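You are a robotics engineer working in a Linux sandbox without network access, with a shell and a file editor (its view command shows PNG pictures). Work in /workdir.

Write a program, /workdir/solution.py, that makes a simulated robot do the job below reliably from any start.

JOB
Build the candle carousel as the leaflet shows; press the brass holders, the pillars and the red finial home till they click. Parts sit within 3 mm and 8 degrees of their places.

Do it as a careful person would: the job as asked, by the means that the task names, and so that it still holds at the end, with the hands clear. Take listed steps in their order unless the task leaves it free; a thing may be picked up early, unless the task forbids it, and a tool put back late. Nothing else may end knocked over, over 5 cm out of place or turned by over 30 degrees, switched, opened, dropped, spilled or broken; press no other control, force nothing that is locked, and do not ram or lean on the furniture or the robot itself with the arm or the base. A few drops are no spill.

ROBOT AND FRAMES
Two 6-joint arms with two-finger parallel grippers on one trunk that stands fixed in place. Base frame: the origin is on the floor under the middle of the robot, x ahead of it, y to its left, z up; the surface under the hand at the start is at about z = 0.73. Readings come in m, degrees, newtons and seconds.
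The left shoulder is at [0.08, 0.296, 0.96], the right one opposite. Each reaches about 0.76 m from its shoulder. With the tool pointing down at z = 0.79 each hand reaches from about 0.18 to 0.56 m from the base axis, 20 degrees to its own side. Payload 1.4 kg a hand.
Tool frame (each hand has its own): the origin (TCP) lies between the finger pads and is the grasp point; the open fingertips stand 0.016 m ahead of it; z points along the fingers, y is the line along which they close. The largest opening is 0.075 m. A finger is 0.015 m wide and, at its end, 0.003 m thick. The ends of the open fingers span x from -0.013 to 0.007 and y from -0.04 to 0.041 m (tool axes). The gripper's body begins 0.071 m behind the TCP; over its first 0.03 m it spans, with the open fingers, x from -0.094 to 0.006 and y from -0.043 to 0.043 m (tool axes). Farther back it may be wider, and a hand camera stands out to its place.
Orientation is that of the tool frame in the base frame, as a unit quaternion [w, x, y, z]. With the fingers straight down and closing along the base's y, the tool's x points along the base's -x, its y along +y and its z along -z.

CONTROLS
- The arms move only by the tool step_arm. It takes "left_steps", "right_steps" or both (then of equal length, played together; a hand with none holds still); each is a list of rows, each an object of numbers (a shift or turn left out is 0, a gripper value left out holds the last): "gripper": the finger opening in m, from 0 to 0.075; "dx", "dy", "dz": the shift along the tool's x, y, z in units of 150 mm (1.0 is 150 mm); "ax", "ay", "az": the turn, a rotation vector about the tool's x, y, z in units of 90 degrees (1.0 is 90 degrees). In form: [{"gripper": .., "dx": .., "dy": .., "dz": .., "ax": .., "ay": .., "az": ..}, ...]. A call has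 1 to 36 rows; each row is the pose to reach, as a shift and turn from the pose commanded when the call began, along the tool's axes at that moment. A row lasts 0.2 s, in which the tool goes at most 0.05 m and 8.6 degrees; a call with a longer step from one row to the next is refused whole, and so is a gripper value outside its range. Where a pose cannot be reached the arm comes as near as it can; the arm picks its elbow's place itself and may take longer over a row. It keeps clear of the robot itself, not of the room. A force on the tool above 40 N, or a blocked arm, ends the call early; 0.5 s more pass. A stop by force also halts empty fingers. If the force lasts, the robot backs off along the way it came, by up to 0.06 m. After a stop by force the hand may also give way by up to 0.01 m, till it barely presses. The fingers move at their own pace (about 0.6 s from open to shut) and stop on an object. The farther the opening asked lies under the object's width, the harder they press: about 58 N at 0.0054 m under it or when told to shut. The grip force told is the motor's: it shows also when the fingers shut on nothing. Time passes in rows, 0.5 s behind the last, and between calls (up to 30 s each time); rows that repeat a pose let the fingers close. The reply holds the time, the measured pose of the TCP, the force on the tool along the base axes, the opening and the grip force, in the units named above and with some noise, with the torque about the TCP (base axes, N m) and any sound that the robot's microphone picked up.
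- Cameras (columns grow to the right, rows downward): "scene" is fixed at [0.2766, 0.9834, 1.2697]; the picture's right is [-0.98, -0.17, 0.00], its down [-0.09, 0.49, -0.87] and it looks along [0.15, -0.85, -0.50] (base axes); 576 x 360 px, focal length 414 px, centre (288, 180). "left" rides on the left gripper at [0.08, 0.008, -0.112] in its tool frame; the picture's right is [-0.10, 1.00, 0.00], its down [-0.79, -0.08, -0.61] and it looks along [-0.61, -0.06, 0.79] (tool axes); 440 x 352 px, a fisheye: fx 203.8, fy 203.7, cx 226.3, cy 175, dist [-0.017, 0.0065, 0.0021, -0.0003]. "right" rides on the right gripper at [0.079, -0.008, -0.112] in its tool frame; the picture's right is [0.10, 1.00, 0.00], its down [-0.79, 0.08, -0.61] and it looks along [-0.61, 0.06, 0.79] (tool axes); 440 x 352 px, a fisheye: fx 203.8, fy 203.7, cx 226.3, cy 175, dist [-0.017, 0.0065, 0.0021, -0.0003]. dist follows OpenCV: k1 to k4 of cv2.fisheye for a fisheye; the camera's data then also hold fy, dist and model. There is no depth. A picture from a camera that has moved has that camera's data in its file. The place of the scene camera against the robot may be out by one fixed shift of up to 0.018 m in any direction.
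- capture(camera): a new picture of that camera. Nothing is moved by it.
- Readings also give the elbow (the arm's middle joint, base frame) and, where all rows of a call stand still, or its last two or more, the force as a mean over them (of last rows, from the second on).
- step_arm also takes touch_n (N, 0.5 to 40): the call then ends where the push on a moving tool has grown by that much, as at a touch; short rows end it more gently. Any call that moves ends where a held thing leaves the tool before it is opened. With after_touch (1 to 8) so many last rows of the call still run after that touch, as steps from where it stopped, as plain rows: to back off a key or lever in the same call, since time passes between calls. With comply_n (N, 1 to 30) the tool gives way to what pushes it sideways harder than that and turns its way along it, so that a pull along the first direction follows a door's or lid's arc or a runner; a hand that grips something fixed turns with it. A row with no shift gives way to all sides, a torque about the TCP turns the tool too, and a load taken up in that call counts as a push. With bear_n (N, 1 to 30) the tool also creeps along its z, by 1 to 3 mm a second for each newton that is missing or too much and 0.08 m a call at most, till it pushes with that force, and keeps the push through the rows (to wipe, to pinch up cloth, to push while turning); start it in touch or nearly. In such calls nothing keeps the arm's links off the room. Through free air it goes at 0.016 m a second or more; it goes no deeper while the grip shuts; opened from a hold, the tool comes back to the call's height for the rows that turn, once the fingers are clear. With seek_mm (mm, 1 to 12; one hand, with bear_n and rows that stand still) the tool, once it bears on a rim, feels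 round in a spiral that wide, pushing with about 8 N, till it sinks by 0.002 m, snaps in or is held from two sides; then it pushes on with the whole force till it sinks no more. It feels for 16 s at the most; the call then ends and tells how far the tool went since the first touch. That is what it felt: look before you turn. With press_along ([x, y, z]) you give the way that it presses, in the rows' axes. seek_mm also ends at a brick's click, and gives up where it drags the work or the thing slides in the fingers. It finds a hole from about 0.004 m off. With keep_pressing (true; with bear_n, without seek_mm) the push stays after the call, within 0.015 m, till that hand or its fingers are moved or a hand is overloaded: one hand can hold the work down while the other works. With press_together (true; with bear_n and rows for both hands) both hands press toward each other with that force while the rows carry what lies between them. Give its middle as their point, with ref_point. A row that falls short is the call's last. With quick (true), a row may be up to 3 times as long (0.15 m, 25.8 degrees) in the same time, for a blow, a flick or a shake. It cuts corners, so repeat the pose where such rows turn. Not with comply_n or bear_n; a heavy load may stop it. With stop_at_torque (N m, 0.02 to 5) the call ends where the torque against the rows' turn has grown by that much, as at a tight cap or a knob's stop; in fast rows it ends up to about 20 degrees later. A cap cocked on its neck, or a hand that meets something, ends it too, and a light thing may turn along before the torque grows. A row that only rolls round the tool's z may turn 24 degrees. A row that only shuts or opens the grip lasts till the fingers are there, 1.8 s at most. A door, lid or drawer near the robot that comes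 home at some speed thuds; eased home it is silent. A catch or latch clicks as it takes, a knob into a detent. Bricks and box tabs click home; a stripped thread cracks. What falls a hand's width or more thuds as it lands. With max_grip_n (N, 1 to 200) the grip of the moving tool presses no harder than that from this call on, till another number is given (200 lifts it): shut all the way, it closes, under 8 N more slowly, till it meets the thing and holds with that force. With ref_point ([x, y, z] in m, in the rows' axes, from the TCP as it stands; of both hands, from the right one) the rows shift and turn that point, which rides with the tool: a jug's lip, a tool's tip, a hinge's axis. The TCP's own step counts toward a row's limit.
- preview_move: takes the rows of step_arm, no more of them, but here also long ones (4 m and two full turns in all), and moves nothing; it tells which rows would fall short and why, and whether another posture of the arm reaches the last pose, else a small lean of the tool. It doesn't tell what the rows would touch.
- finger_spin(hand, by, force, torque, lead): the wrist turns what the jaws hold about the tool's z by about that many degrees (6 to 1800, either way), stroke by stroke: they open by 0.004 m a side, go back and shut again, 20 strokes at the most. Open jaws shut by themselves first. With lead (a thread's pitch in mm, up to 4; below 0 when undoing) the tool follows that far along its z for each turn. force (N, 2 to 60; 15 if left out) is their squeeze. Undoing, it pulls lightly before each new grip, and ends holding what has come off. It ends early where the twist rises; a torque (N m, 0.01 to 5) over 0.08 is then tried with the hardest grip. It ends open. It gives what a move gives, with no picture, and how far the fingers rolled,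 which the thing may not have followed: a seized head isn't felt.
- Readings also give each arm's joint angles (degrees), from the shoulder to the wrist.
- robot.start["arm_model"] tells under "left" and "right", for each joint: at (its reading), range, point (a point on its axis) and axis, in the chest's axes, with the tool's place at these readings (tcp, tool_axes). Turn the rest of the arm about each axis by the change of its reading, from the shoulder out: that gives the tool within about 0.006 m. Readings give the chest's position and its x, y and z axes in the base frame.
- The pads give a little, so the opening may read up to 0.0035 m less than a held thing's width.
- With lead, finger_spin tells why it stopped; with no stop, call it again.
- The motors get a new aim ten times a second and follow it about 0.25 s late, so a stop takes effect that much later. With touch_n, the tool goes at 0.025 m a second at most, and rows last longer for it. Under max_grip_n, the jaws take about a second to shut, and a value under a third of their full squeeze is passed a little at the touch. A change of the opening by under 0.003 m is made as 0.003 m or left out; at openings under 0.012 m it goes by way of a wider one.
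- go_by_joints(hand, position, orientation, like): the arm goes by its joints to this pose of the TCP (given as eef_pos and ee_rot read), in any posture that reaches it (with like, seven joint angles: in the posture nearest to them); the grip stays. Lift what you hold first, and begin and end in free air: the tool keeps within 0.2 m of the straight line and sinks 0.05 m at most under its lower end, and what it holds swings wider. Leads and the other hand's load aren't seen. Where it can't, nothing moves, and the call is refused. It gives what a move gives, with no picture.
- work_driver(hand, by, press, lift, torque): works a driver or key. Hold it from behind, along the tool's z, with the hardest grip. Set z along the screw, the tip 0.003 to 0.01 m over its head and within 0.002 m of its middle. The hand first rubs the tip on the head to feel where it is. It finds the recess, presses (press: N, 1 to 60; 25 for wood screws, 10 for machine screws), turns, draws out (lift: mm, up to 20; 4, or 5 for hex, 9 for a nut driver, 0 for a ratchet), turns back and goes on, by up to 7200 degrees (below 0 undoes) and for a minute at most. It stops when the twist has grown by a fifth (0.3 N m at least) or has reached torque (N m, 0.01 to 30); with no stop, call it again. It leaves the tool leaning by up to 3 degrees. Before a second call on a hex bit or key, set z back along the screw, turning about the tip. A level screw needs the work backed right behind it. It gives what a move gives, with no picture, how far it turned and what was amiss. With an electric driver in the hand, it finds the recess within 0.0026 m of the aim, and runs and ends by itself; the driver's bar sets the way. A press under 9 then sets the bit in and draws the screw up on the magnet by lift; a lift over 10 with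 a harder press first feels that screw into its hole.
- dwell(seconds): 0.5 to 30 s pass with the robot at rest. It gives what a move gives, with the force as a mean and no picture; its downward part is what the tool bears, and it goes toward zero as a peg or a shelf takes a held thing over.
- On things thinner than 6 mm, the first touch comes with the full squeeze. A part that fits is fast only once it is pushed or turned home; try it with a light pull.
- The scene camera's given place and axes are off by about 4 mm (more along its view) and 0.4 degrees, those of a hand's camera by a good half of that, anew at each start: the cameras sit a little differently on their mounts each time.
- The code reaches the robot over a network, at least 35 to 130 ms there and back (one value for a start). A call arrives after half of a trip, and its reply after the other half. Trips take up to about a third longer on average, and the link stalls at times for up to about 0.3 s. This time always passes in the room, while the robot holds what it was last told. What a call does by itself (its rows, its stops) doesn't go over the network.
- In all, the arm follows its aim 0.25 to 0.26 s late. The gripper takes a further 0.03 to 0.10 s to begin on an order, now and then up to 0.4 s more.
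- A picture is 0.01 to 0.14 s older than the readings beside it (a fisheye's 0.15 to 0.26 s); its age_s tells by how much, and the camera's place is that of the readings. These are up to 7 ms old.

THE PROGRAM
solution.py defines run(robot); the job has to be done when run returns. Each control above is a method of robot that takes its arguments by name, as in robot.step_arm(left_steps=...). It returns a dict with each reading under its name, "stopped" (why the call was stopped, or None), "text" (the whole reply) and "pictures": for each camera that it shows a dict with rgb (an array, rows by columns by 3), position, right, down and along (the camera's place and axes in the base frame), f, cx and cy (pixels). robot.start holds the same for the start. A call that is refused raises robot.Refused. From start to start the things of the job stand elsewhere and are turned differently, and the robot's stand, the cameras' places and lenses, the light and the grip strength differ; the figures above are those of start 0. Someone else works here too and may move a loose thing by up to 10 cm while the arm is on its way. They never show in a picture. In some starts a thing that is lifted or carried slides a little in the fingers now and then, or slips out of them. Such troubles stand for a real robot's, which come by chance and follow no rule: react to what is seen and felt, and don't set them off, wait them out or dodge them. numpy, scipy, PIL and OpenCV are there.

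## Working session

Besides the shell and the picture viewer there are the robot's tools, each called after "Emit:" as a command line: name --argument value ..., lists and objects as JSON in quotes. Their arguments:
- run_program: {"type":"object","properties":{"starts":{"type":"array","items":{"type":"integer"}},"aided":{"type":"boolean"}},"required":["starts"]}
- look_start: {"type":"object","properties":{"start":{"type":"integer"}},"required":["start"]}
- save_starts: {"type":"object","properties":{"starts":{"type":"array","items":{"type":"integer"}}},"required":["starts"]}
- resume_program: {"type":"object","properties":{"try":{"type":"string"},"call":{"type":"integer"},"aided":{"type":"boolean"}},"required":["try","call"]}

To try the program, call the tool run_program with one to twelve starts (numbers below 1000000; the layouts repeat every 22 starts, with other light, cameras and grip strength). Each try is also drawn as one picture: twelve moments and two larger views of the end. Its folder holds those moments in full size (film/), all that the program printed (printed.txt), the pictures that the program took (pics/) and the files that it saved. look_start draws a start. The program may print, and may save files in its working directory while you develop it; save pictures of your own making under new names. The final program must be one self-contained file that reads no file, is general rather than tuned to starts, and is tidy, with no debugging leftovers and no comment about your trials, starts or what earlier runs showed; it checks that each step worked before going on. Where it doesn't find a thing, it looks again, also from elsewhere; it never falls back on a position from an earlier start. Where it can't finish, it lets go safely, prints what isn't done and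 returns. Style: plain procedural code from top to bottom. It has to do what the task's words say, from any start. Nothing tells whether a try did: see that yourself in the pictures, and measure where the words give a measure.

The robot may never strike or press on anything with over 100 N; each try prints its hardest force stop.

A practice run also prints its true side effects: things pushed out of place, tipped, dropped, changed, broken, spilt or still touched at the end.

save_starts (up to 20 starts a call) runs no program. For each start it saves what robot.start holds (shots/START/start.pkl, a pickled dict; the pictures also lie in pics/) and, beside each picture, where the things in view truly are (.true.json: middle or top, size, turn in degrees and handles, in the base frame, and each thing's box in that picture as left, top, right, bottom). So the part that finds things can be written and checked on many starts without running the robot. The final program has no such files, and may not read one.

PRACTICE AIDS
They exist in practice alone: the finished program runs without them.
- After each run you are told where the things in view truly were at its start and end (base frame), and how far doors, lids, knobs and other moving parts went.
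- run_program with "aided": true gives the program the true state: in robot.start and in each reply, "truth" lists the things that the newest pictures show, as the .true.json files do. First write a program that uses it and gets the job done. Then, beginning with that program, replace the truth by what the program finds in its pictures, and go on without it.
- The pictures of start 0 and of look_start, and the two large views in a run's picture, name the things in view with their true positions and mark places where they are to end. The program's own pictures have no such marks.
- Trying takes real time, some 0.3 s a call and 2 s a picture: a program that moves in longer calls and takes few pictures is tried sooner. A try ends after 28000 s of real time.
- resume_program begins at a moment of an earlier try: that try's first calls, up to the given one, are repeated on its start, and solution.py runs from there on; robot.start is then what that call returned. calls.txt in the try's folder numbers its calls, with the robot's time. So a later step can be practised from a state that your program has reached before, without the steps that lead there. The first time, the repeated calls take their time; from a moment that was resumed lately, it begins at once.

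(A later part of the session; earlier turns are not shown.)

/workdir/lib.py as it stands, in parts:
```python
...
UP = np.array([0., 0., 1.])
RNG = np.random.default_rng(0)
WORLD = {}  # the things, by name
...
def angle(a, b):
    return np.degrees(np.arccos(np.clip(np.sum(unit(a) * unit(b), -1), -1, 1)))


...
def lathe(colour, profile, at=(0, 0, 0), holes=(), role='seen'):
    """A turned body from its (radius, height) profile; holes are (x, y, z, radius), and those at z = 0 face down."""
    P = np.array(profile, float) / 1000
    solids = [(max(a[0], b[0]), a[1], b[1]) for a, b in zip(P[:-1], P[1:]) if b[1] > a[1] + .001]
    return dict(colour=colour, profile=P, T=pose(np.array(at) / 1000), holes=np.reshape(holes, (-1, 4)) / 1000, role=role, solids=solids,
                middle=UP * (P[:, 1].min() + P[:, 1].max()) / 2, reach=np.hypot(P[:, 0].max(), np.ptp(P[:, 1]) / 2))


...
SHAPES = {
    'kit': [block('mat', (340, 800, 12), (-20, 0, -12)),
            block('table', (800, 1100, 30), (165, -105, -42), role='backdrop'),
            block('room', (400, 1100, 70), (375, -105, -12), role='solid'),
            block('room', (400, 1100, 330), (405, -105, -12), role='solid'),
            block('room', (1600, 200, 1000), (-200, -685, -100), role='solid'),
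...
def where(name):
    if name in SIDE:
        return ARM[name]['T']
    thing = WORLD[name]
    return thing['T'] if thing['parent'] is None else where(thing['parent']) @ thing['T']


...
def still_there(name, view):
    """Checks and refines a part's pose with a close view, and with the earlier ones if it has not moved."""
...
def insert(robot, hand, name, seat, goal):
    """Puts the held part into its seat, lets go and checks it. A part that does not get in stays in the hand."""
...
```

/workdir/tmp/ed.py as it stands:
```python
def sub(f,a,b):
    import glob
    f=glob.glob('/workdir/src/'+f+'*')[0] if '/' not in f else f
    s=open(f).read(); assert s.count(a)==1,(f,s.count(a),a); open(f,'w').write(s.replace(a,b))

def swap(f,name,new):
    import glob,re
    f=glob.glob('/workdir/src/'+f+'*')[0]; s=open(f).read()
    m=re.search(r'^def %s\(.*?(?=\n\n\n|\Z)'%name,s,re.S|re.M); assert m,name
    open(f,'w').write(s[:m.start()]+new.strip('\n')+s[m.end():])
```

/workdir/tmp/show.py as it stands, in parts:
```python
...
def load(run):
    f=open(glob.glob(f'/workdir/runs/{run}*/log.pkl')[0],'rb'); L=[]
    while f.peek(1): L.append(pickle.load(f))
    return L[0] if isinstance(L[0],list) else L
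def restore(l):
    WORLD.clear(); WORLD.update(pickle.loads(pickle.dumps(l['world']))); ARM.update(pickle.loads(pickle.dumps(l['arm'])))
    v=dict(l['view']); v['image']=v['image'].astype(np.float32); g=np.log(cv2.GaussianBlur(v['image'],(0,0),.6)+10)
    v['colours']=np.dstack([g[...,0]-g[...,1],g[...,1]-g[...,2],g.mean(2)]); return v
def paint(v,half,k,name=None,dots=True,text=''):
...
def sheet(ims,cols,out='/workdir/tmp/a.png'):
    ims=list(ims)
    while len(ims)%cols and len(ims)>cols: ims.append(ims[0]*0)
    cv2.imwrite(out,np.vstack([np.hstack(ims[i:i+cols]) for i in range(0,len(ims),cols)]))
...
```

```bash
cd /workdir && grep -h ' held holder' runs/026*/trace.txt runs/024*/trace.txt | tr -s ' ' | cut -d' ' -f6- | cut -c1-110; cd tmp; cat > c2.py <<'EOF'
from show import *
L=load('026_start28'); ims=[]
for i,l in enumerate(L):
    n=[k for k,t in l['world'].items() if t['parent']==l['view']['hand'] and t['kind']=='holder']
    if n and not any(t['parent']==l['view']['hand'] for t in L[i-1]['world'].values()) and not any(t['parent']==l['view']['hand'] for t in L[i-2]['world'].values()):
        v=restore(l); ims.append(paint(v,36,4,n[0],text=str(i)))
sheet(ims,4)
EOF
python c2.py
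```

```text
opening 20.9 share 0.57 moved [-2.9 0.2 1.5 0.3 -0.2 -0.7] lean 29/-0 at [-5. 3. 23.]
opening 20.2 share 0.37 moved [ 6.8 -0.3 -2.2 0.7 17.2 0.6] lean 53/0 at [-1. -4. 29.]
opening 20.0 share 0.80 moved [-0.4 -0.5 0.6 0.4 0.2 0. ] lean 28/-0 at [-1. -1. 28.]
opening 20.2 share 0.85 moved [-1.2 -0.3 0.8 0.6 -2.2 0. ] lean -5/1 at [-1. 0. 29.]
opening 20.5 share 0.72 moved [ -4.6 -0.1 1.2 -0.9 -11.3 -2.5] lean -18/-1 at [-2. -1. 29.]
opening 20.2 share 0.73 moved [-0.9 0. 0.4 -0.1 -5.7 -0. ] lean 87/1 at [-3. 1. 22.]
opening 20.2 share 0.75 moved [-3.5 0.3 -0.1 -0.6 -6.1 0.1] lean -6/-1 at [-0. 0. 27.]
opening 20.7 share 0.68 moved [-2.7 -0.5 0.9 1.3 -3.6 -0.2] lean 11/1 at [-1. 1. 27.]
opening 26.0 share 0.32 moved [ 0.1 0. -2.5 -0.5 5.8 2. ] lean 34/-2 at [ 1. 2. 23.]
opening 20.7 share 0.76 moved [-1.5 0.2 1.1 -0.1 1.1 -0.2] lean 29/-1 at [-2. -3. 26.]
opening 19.9 share 0.79 moved [-1.5 -1.5 -0. 3.8 -2.9 0.6] lean -4/2 at [ 6. -0. 24.]
opening 19.9 share 0.74 moved [ 0.2 -0.5 -0.2 0.9 -0.2 0. ] lean -1/1 at [-0. 0. 28.]
opening 20.2 share 0.48 moved [-4.6 0.7 0.1 -1. -9.5 -0. ] lean -9/1 at [ 3. 0. 26.]
opening 20.2 share 0.74 moved [-1.6 -0.1 2. 0.6 2.2 -0.4] lean 23/1 at [-3. 3. 27.]
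opening 26.5 share 0.45 moved [-1.7 -0.3 -0.4 0.5 -6. -0.2] lean 14/0 at [-0. -0. 25.]
opening 20.7 share 0.85 moved [-2.5 -0.6 3.3 0.6 -0.7 -0.1] lean 19/0 at [-4. 1. 29.]
opening 20.2 share 0.58 moved [-2.4 -0. 1. 0.1 -0.5 -0.1] lean 36/0 at [-5. 4. 26.]
opening 0.0 share 0.00 moved [ 0. 0. -0. -0. 0. -0.] lean 41/-0 at [-8. -4. 12.]
opening 20.2 share 0.48 moved [-14.4 2.8 1.8 -3.3 -17.9 2.3] lean -18/-3 at [-9. 2. 36.]
opening 20.2 share 0.78 moved [-1.4 -0.1 0.5 0.5 -2.1 0.1] lean -2/1 at [ 0. -1. 27.]
opening 20.2 share 0.80 moved [-1.5 -0.3 -0.5 0.8 -4.7 0.2] lean -6/1 at [ 1. -1. 27.]
opening 20.9 share 0.87 moved [-2.6 -0.1 3.6 0.1 -1.5 0. ] lean 18/0 at [-3. 3. 30.]
opening 27.7 share 0.56 moved [ 3.1 -1.1 2.4 1.7 -4.3 0.2] lean -13/0 at [ 3. 1. 23.]
opening 20.9 share 0.80 moved [ 3. -0. 1.5 -0. -4.9 -0. ] lean 86/0 at [-1. 0. 28.]
opening 20.9 share 0.71 moved [ -5.2 -0.1 2.2 0. -13.3 -0.1] lean -13/0 at [-0. -0. 29.]
opening 20.2 share 0.79 moved [-1.6 -0.2 1.3 -0. -2.7 -0.2] lean -4/-0 at [ 0. 0. 29.]
opening 20.2 share 0.67 moved [-3.5 -0.6 1.4 0.9 -4.7 -0.1] lean 6/1 at [ 1. 3. 29.]
opening 20.8 share 0.64 moved [-2.8 -0.2 1. 0.5 -2.9 -0.1] lean 11/0 at [-2. -0. 28.]
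```

View /workdir/tmp/a.png

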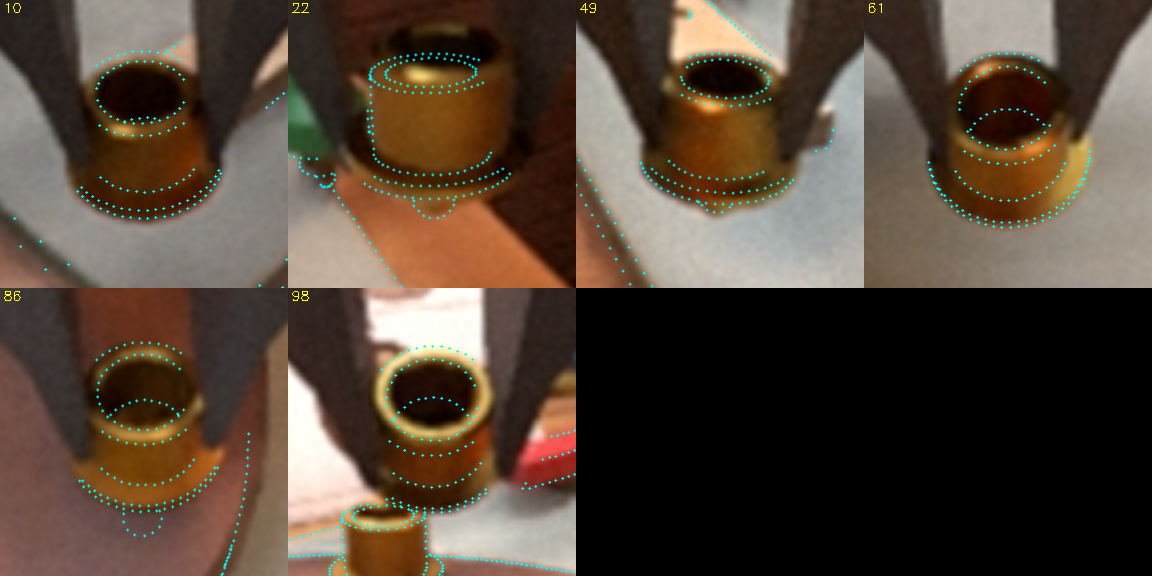

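```bash
cd /workdir/tmp && cat > c3.py <<'EOF'
from show import *; import lib
NOW['quiet']=True
C=pickle.load(open(sys.argv[1] if len(sys.argv)>1 else 'cases.pkl','rb'))
def bench(tag):
    ok=0; leads=[]; bad=[]; err=[]
    for c in C:
        v=restore(c['l']); n=c['name']; WORLD[n].update(views=[],lead=0); lib.RNG.bit_generator.state=np.random.default_rng(1).bit_generator.state
        f=still_there(n,v); t=angle(where(n)[:3,2],UP); good=f and abs(t-c['tilt'])<12; ok+=good; leads.append(WORLD[n]['lead']*(1 if good else -1))
        if not good: bad.append((c['run'][4:],c['i'],c['tilt'],round(t),f,round(WORLD[n]['lead'],2)))
    print(tag,ok,len(C),'lead pct',np.percentile(leads,[5,15,30,50]),bad,flush=True)
bench('now')
SHAPES['holder']=[lathe('brass',[(0,0),(2.6,0),(3.8,1.7),(3.8,10.6),(15,10.6),(15,13),(10.8,13),(10.8,28),(0,28)],holes=[(0,0,28,8)])]
bench('hole')
EOF
python c3.py
```

```text
now 41 48 lead pct [-0.05  0.07  0.12  0.15] [('start6', 12, 0, 42, True, np.float64(0.07)), ('start6', 18, 0, 1, False, 0), ('start2', 5, 0, 1, False, np.float64(0.36)), ('start6', 10, 0, 0, False, 0), ('start7', 5, 0, 1, False, np.float64(0.16)), ('start7', 56, 106, 104, False, 0), ('start7', 59, 106, 104, False, 0)]
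hole 42 48 lead pct [0.   0.02 0.15 0.19] [('start6', 18, 0, 1, False, 0), ('start2', 5, 0, 1, False, np.float64(0.35)), ('start6', 10, 0, 0, False, 0), ('start7', 5, 0, 1, False, np.float64(0.18)), ('start7', 56, 106, 104, False, 0), ('start7', 59, 106, 104, False, 0)]
```

```bash
cd /workdir && ls src exp tmp | head -120 && wc -l src/*.py && grep -n "brass" src/20_model.py
```

```text
exp:
common.py
debug.py
e1.py
e10.py
e2.py
e3.py
e4.py
e5.py
e6.py
e7.py
e8.py
e9.py
full.py
modes.py
steps.py

src:
10_math.py
20_model.py
30_vision.py
40_space.py
50_arm.py
60_watch.py
70_find.py
72_seek.py
80_plan.py
85_handle.py
87_turn.py
90_run.py

tmp:
a.png
a28.py
b.png
b1.py
b2.py
b3.py
b4.py
body.py
c.png
c1.py
c2.py
c3.py
cases.pkl
crops.py
d1.py
d2.py
d3.py
d4.py
drives.pkl
e.py
e1.py
e2.py
e3.py
ed.py
entered.pkl
f1.py
f2.py
f3.py
fake.py
fl.pkl
fl.py
fl2.py
h1.py
k1.py
k2.py
kin0.py
lay.py
m1.py
m2.py
m3.py
m4.py
mont.py
n1.py
p1.py
p2.py
p3.py
plan.py
plot.py
q1.py
q2.py
q3.py
q4.py
r2.py
rect.py
res.pkl
s1.py
s2.py
s3.py
s4.py
shape.py
show.py
sim
sim.py
snaps.py
src_ctx6
t1.py
t2.py
t3.py
t4.py
t5.py
t6.py
tr.sh
truth.py
v1.py
w1.py
world.py
   152 src/10_math.py
   100 src/20_model.py
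   308 src/30_vision.py
   162 src/40_space.py
   306 src/50_arm.py
    39 src/60_watch.py
   109 src/70_find.py
   255 src/72_seek.py
   133 src/80_plan.py
   403 src/85_handle.py
    58 src/87_turn.py
   115 src/90_run.py
  2140 total
5:             'rack': (.14, .17, .05, .022, .06, .3), 'wood': (.44, .52, -.55, .03, .09, .25), 'brass': (.3, .72, -.6, .075, .1, .42),
54:             lathe('brass', disc(9.9, 20.4, 29.3), holes=[(0, 0, 29.3, 4.5)])],
55:    'holder': [lathe('brass', [(0, 0), (2.6, 0), (3.8, 1.7), (3.8, 10.6), (15, 10.6), (15, 13), (10.8, 13), (10.8, 28), (8, 28), (8, 13), (0, 13)])],
```

```bash
cd /workdir && python - <<'E'
import sys
sys.path.insert(0,'tmp')
from ed import *
sub('20', "[(0, 0), (2.6, 0), (3.8, 1.7), (3.8, 10.6), (15, 10.6), (15, 13), (10.8, 13), (10.8, 28), (8, 28), (8, 13), (0, 13)])],", "[(0, 0), (2.6, 0), (3.8, 1.7), (3.8, 10.6), (15, 10.6), (15, 13), (10.8, 13), (10.8, 28), (0, 28)], holes=[(0, 0, 28, 8)])],")
E
cat src/10_math.py src/20_model.py
```

```text
"""Builds the candle carousel from its kit with two soft arms and their hand cameras.

Every picture is matched against a model of the kit, which tells where the camera, and so the hand, truly is.
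Parts are found by colour and measured by their edges. Lengths are in metres unless a table says mm.
"""
import functools

import cv2
import numpy as np
from scipy.linalg import block_diag
from scipy.spatial.transform import Rotation

# ---------------------------------------------------------------- poses

UP = np.array([0., 0., 1.])
RNG = np.random.default_rng(0)
WORLD = {}  # the things, by name
ARM = {}  # what is known of each arm
SOUNDS = []  # what the microphone picked up


def norm(v):
    return np.linalg.norm(v, axis=-1)


def unit(v):
    return v / (norm(v)[..., None] + 1e-12)


def turn(v):
    return Rotation.from_rotvec(v).as_matrix()


def rotvec(R):
    return Rotation.from_matrix(R).as_rotvec()


def angle(a, b):
    return np.degrees(np.arccos(np.clip(np.sum(unit(a) * unit(b), -1), -1, 1)))


def pose(o=(0, 0, 0), R=np.eye(3)):
    o, R = np.asarray(o, float), np.asarray(R, float)
    T = np.zeros(np.broadcast_shapes(o.shape[:-1], R.shape[:-2]) + (4, 4))
    T[..., :3, :3], T[..., :3, 3], T[..., 3, 3] = R, o, 1
    return T


def spin(axis, a):
    """Poses that turn by the angles a about the x, y or z axis (0, 1 or 2)."""
    a = np.asarray(a, float)
    i, j = (axis + 1) % 3, (axis + 2) % 3
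    T = pose(np.zeros(a.shape + (3,)))
    T[..., i, i] = T[..., j, j] = np.cos(a)
    T[..., j, i], T[..., i, j] = np.sin(a), -np.sin(a)
    return T


def inv(T):
    R = np.swapaxes(T[..., :3, :3], -1, -2)
    return pose(-(R @ T[..., :3, 3:])[..., 0], R)


def apply(T, X):
    return np.asarray(X, float) @ np.swapaxes(T[..., :3, :3], -1, -2) + (T[..., None, :3, 3] if T.ndim > 2 else T[:3, 3])


def moved(T, x):
    """T shifted by x[:3] and turned by x[3:] about its own origin, in world axes."""
    return pose(T[:3, 3] + x[:3], turn(x[3:]) @ T[:3, :3])


def change(T0, T1):
    return np.r_[T1[:3, 3] - T0[:3, 3], rotvec(T1[:3, :3] @ T0[:3, :3].T)]


def aligned(a, b):
    """The smallest turn that takes the direction a to b."""
    return turn(unit(np.cross(a, b) + 1e-9) * np.radians(angle(a, b)))


def spread(shift, rotation):
    """A pose covariance from standard deviations in mm and degrees."""
    return np.diag(np.r_[np.broadcast_to(shift, 3) / 1000, np.radians(np.broadcast_to(rotation, 3))] ** 2)


# ---------------------------------------------------------------- arm kinematics

SIDE = {'left': 1, 'right': -1}
OTHER = {'left': 'right', 'right': 'left'}
SHOULDER = {hand: np.array([.06, .3 * side, .96]) for hand, side in SIDE.items()}
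LOW = np.radians([-120, -80, 30, -85, -84, -114])
HIGH = np.radians([120, 112, 165, 85, 84, 114])
LINKS = [(0, 0, 0), (.02, 0, 0), (0, 0, .264), (-.06, 0, .245), (0, 0, .074), (0, 0, 0)]
AXES = [2, 1, 1, 1, 0, 2]
TCP = np.array([.044, 0, .1663])


def shoulder(hand):
    return SHOULDER[hand] + ARM[hand]['error'][6:9]


def chain(hand, q):
    """The frames of the six joints and of the tool."""
    T, frames = pose(shoulder(hand)), []
    for j in range(6):
        T = T @ pose(LINKS[j]) @ spin(AXES[j], q[..., j])
        frames.append(T)
    return frames + [T @ pose(TCP)]


def forward(hand, q):
    return chain(hand, q)[-1]


def jacobian(hand, q, point):
    frames = chain(hand, q)
    axes = np.array([T[:3, a] for T, a in zip(frames, AXES)])
    return np.vstack([np.cross(axes, point - np.array([T[:3, 3] for T in frames[:6]])).T, axes.T])


def inverse(hand, T):
    """Joint angles for tool poses; where the arm is too short, its elbow is straight and beyond the limit."""
    w = T[..., :3, 3] - T[..., :3, :3] @ TCP - shoulder(hand)
    q1 = np.arctan2(w[..., 1], w[..., 0])
    M = spin(2, -q1) @ T
    pitch = np.arctan2(-M[..., 2, 2], M[..., 0, 2]) + np.pi / 2
    x = np.hypot(w[..., 0], w[..., 1]) - .02 - .074 * np.sin(pitch)
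    z = w[..., 2] - .074 * np.cos(pitch)
    upper, lower = .264, np.hypot(.06, .245)
    c = (x * x + z * z - upper ** 2 - lower ** 2) / (2 * upper * lower)
    bend = np.arccos(np.clip(c, -1, 1))
    q2 = np.arctan2(x, z) - np.arctan2(lower * np.sin(bend), upper + lower * np.cos(bend))
    q3 = bend + np.arctan2(.06, .245)
    q5 = np.arcsin(np.clip(-M[..., 1, 2], -1, 1))
    return np.stack([q1, q2, q3, pitch - q2 - q3, q5, np.arctan2(M[..., 1, 0], M[..., 1, 1])], -1)


def leeway(q):
    """Degrees to the nearest joint limit."""
    return np.degrees(np.minimum(q - LOW, HIGH - q).min(-1))


def pointing(point, yaw, tilt):
    """The tool pose whose fingers lean `tilt` degrees from straight down toward the bearing `yaw`."""
    return pose(point) @ spin(2, np.radians(yaw)) @ spin(1, np.radians(180 - np.asarray(tilt)))


def bearing(hand, point):
    return np.degrees(np.arctan2(point[1] - shoulder(hand)[1], point[0] - shoulder(hand)[0]))


# ---------------------------------------------------------------- the kit (mm)

# log(red / green), log(green / blue) and log brightness of each material against the mat, and how much its hue, warmth and brightness vary
MATERIALS = {'mat': (0, 0, 0, .015, .05, .25), 'table': (.34, .26, -.3, .035, .09, .3), 'base': (.3, .06, -.3, .02, .06, .2),
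             'rack': (.14, .17, .05, .022, .06, .3), 'wood': (.44, .52, -.55, .03, .09, .25), 'brass': (.3, .72, -.6, .075, .1, .42),
             'red': (1.15, .15, -.9, .1, .13, .36), 'green': (-.39, .59, -1, .09, .09, .25), 'white': (.06, -.01, .1, .022, .04, .3),
             'steel': (.17, .06, -.3, .018, .05, .25), 'room': (.3, .2, -.9, .1, .2, .6)}


def lathe(colour, profile, at=(0, 0, 0), holes=(), role='seen'):
    """A turned body from its (radius, height) profile; holes are (x, y, z, radius), and those at z = 0 face down."""
    P = np.array(profile, float) / 1000
    solids = [(max(a[0], b[0]), a[1], b[1]) for a, b in zip(P[:-1], P[1:]) if b[1] > a[1] + .001]
    return dict(colour=colour, profile=P, T=pose(np.array(at) / 1000), holes=np.reshape(holes, (-1, 4)) / 1000, role=role, solids=solids,
                middle=UP * (P[:, 1].min() + P[:, 1].max()) / 2, reach=np.hypot(P[:, 0].max(), np.ptp(P[:, 1]) / 2))


def block(colour, size, at=(0, 0, 0), holes=(), role='seen'):
    """A box that stands on the point `at`."""
    size = np.array(size) / 1000
    return dict(colour=colour, size=size, T=pose(np.array(at) / 1000), holes=np.reshape(holes, (-1, 4)) / 1000, role=role,
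                middle=UP * size[2] / 2, reach=norm(size) / 2)


def plate(colour, half, T):
    """A flat convex blade from the corners on its y > 0 side."""
    corners = np.array([(x, -y, 0) for x, y in half] + [(x, y, 0) for x, y in half[::-1]]) / 1000
    return dict(colour=colour, corners=corners, T=T, holes=(), role='thin', middle=corners.mean(0), reach=norm(corners - corners.mean(0)).max())


def disc(radius, low, high):
    return [(0, low), (radius, low), (radius, high), (0, high)]


MAT = .742
TABLE = .73
HOLDER_HOLES = [(61, 61), (61, -61), (-61, 61), (-61, -61)]
PILLAR_HOLES = [(0, 66), (0, -66)]
FIR_HOLES = [(31 * np.cos(a), 31 * np.sin(a)) for a in np.radians([60, 180, 300])]
SHAPES = {
    'kit': [block('mat', (340, 800, 12), (-20, 0, -12)),
            block('table', (800, 1100, 30), (165, -105, -42), role='backdrop'),
            block('room', (400, 1100, 70), (375, -105, -12), role='solid'),
            block('room', (400, 1100, 330), (405, -105, -12), role='solid'),
            block('room', (1600, 200, 1000), (-200, -685, -100), role='solid'),
            block('rack', (30, 220, 12), (-135, 260, 0), [(0, y, 12, 4.7) for y in (-90, -30, 30, 90)]),
            block('rack', (30, 160, 12), (-70, -230, 0), [(0, y, 12, 3.25) for y in (-60, 0, 60)]),
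            block('rack', (30, 220, 15), (-145, -260, 0)),
            block('rack', (30, 105, 14), (25, -197.5, 0)),
            block('rack', (60, 60, 20), (25, -330, 0), [(0, 0, 20, 4.7)]),
            block('rack', (44, 10, 12.5), (118, -195, 0)),
            block('rack', (44, 10, 12.5), (118, -285, 0))],
    'base': [lathe('base', disc(107.6, 2.6, 20), holes=[(x, y, 20, 4.4) for x, y in HOLDER_HOLES + PILLAR_HOLES]),
             lathe('brass', disc(9.9, 20.4, 29.3), holes=[(0, 0, 29.3, 4.5)])],
    'holder': [lathe('brass', [(0, 0), (2.6, 0), (3.8, 1.7), (3.8, 10.6), (15, 10.6), (15, 13), (10.8, 13), (10.8, 28), (0, 28)], holes=[(0, 0, 28, 8)])],
    'pillar': [lathe('wood', [(0, 0), (2.3, 0), (3.9, 1.7), (3.9, 11), (9, 11), (9, 25), (7.6, 29.5), (9, 34), (7.6, 39.5), (8.5, 44), (8.5, 94),
                              (7.6, 99), (9, 104), (7.6, 109), (9, 113), (9, 126), (2.9, 126), (2.9, 136.5), (1.5, 140), (0, 140)])],
    'turntable': [lathe('white', disc(48.2, 26.6, 34), holes=[(x, y, 34, 3) for x, y in FIR_HOLES]),
                  lathe('steel', [(0, 0), (.8, 0), (3.9, 4.5), (3.9, 30), (3.5, 30), (3.5, 146), (2, 146), (2, 184.5), (1, 186), (0, 186)])],
    'fir': [lathe('green', [(0, 16), (13, 16), (13, 25), (8.3, 32), (10.5, 32), (10.5, 37), (6, 45), (7.3, 45), (7.3, 47.5), (.6, 60), (0, 60)]),
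            lathe('wood', [(0, 0), (1.2, 0), (2.5, 1.5), (2.5, 7), (6.5, 7), (6.5, 16), (0, 16)])],
    'candle': [lathe('red', [(0, 0), (7, 0), (7, 57.7), (1.8, 65), (0, 65)])],
    'crossbar': [block('red', (24, 160, 10.3), holes=[(0, -66, 10.3, 3.1), (0, 0, 10.3, 4.1), (0, 66, 10.3, 3.1)])],
    'fan': [lathe('wood', disc(15, 0, 31), holes=[(0, 0, 31, 2.45), (0, 0, 0, 2.45)]), lathe('rack', disc(93, 4, 14.5), role='solid')]
    + [plate('rack', [(14, 4.6), (81.1, 17.1), (93, 10.2)], spin(2, a) @ pose(UP * .011) @ spin(0, .422)) for a in np.radians(range(0, 360, 36))],
    'finial': [lathe('red', [(0, 0), (9.8, 0), (9.8, 13), (5.1, 19.2), (.7, 30), (0, 30)], holes=[(0, 0, 0, 2.3)])],
}


def add(name, T, parent=None):
    """Enters a thing, or its new pose T; it rides on its parent, which is a thing or a hand."""
    thing = WORLD.setdefault(name, dict(kind=name.split()[0], views=[], lead=1, tried=[], boldness=0, presses=0, seat=None, seated=False))
    thing.update(T=T if parent is None else inv(where(parent)) @ T, parent=parent)


def where(name):
    if name in SIDE:
        return ARM[name]['T']
    thing = WORLD[name]
    return thing['T'] if thing['parent'] is None else where(thing['parent']) @ thing['T']


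def put(name, T):
    add(name, T, WORLD[name]['parent'])


def family(name):
    """The thing and all that it rides on."""
    return [name] + (family(WORLD[name]['parent']) if name in WORLD and WORLD[name]['parent'] else [])


def bodies(roles, without=()):
    found = []
    for name, thing in WORLD.items():
        T, names = where(name), family(name)
        if not set(names) & set(without):
            found += [dict(b, T=T @ b['T'], names=names) for b in SHAPES[thing['kind']] if b['role'] in roles]
    return found
```

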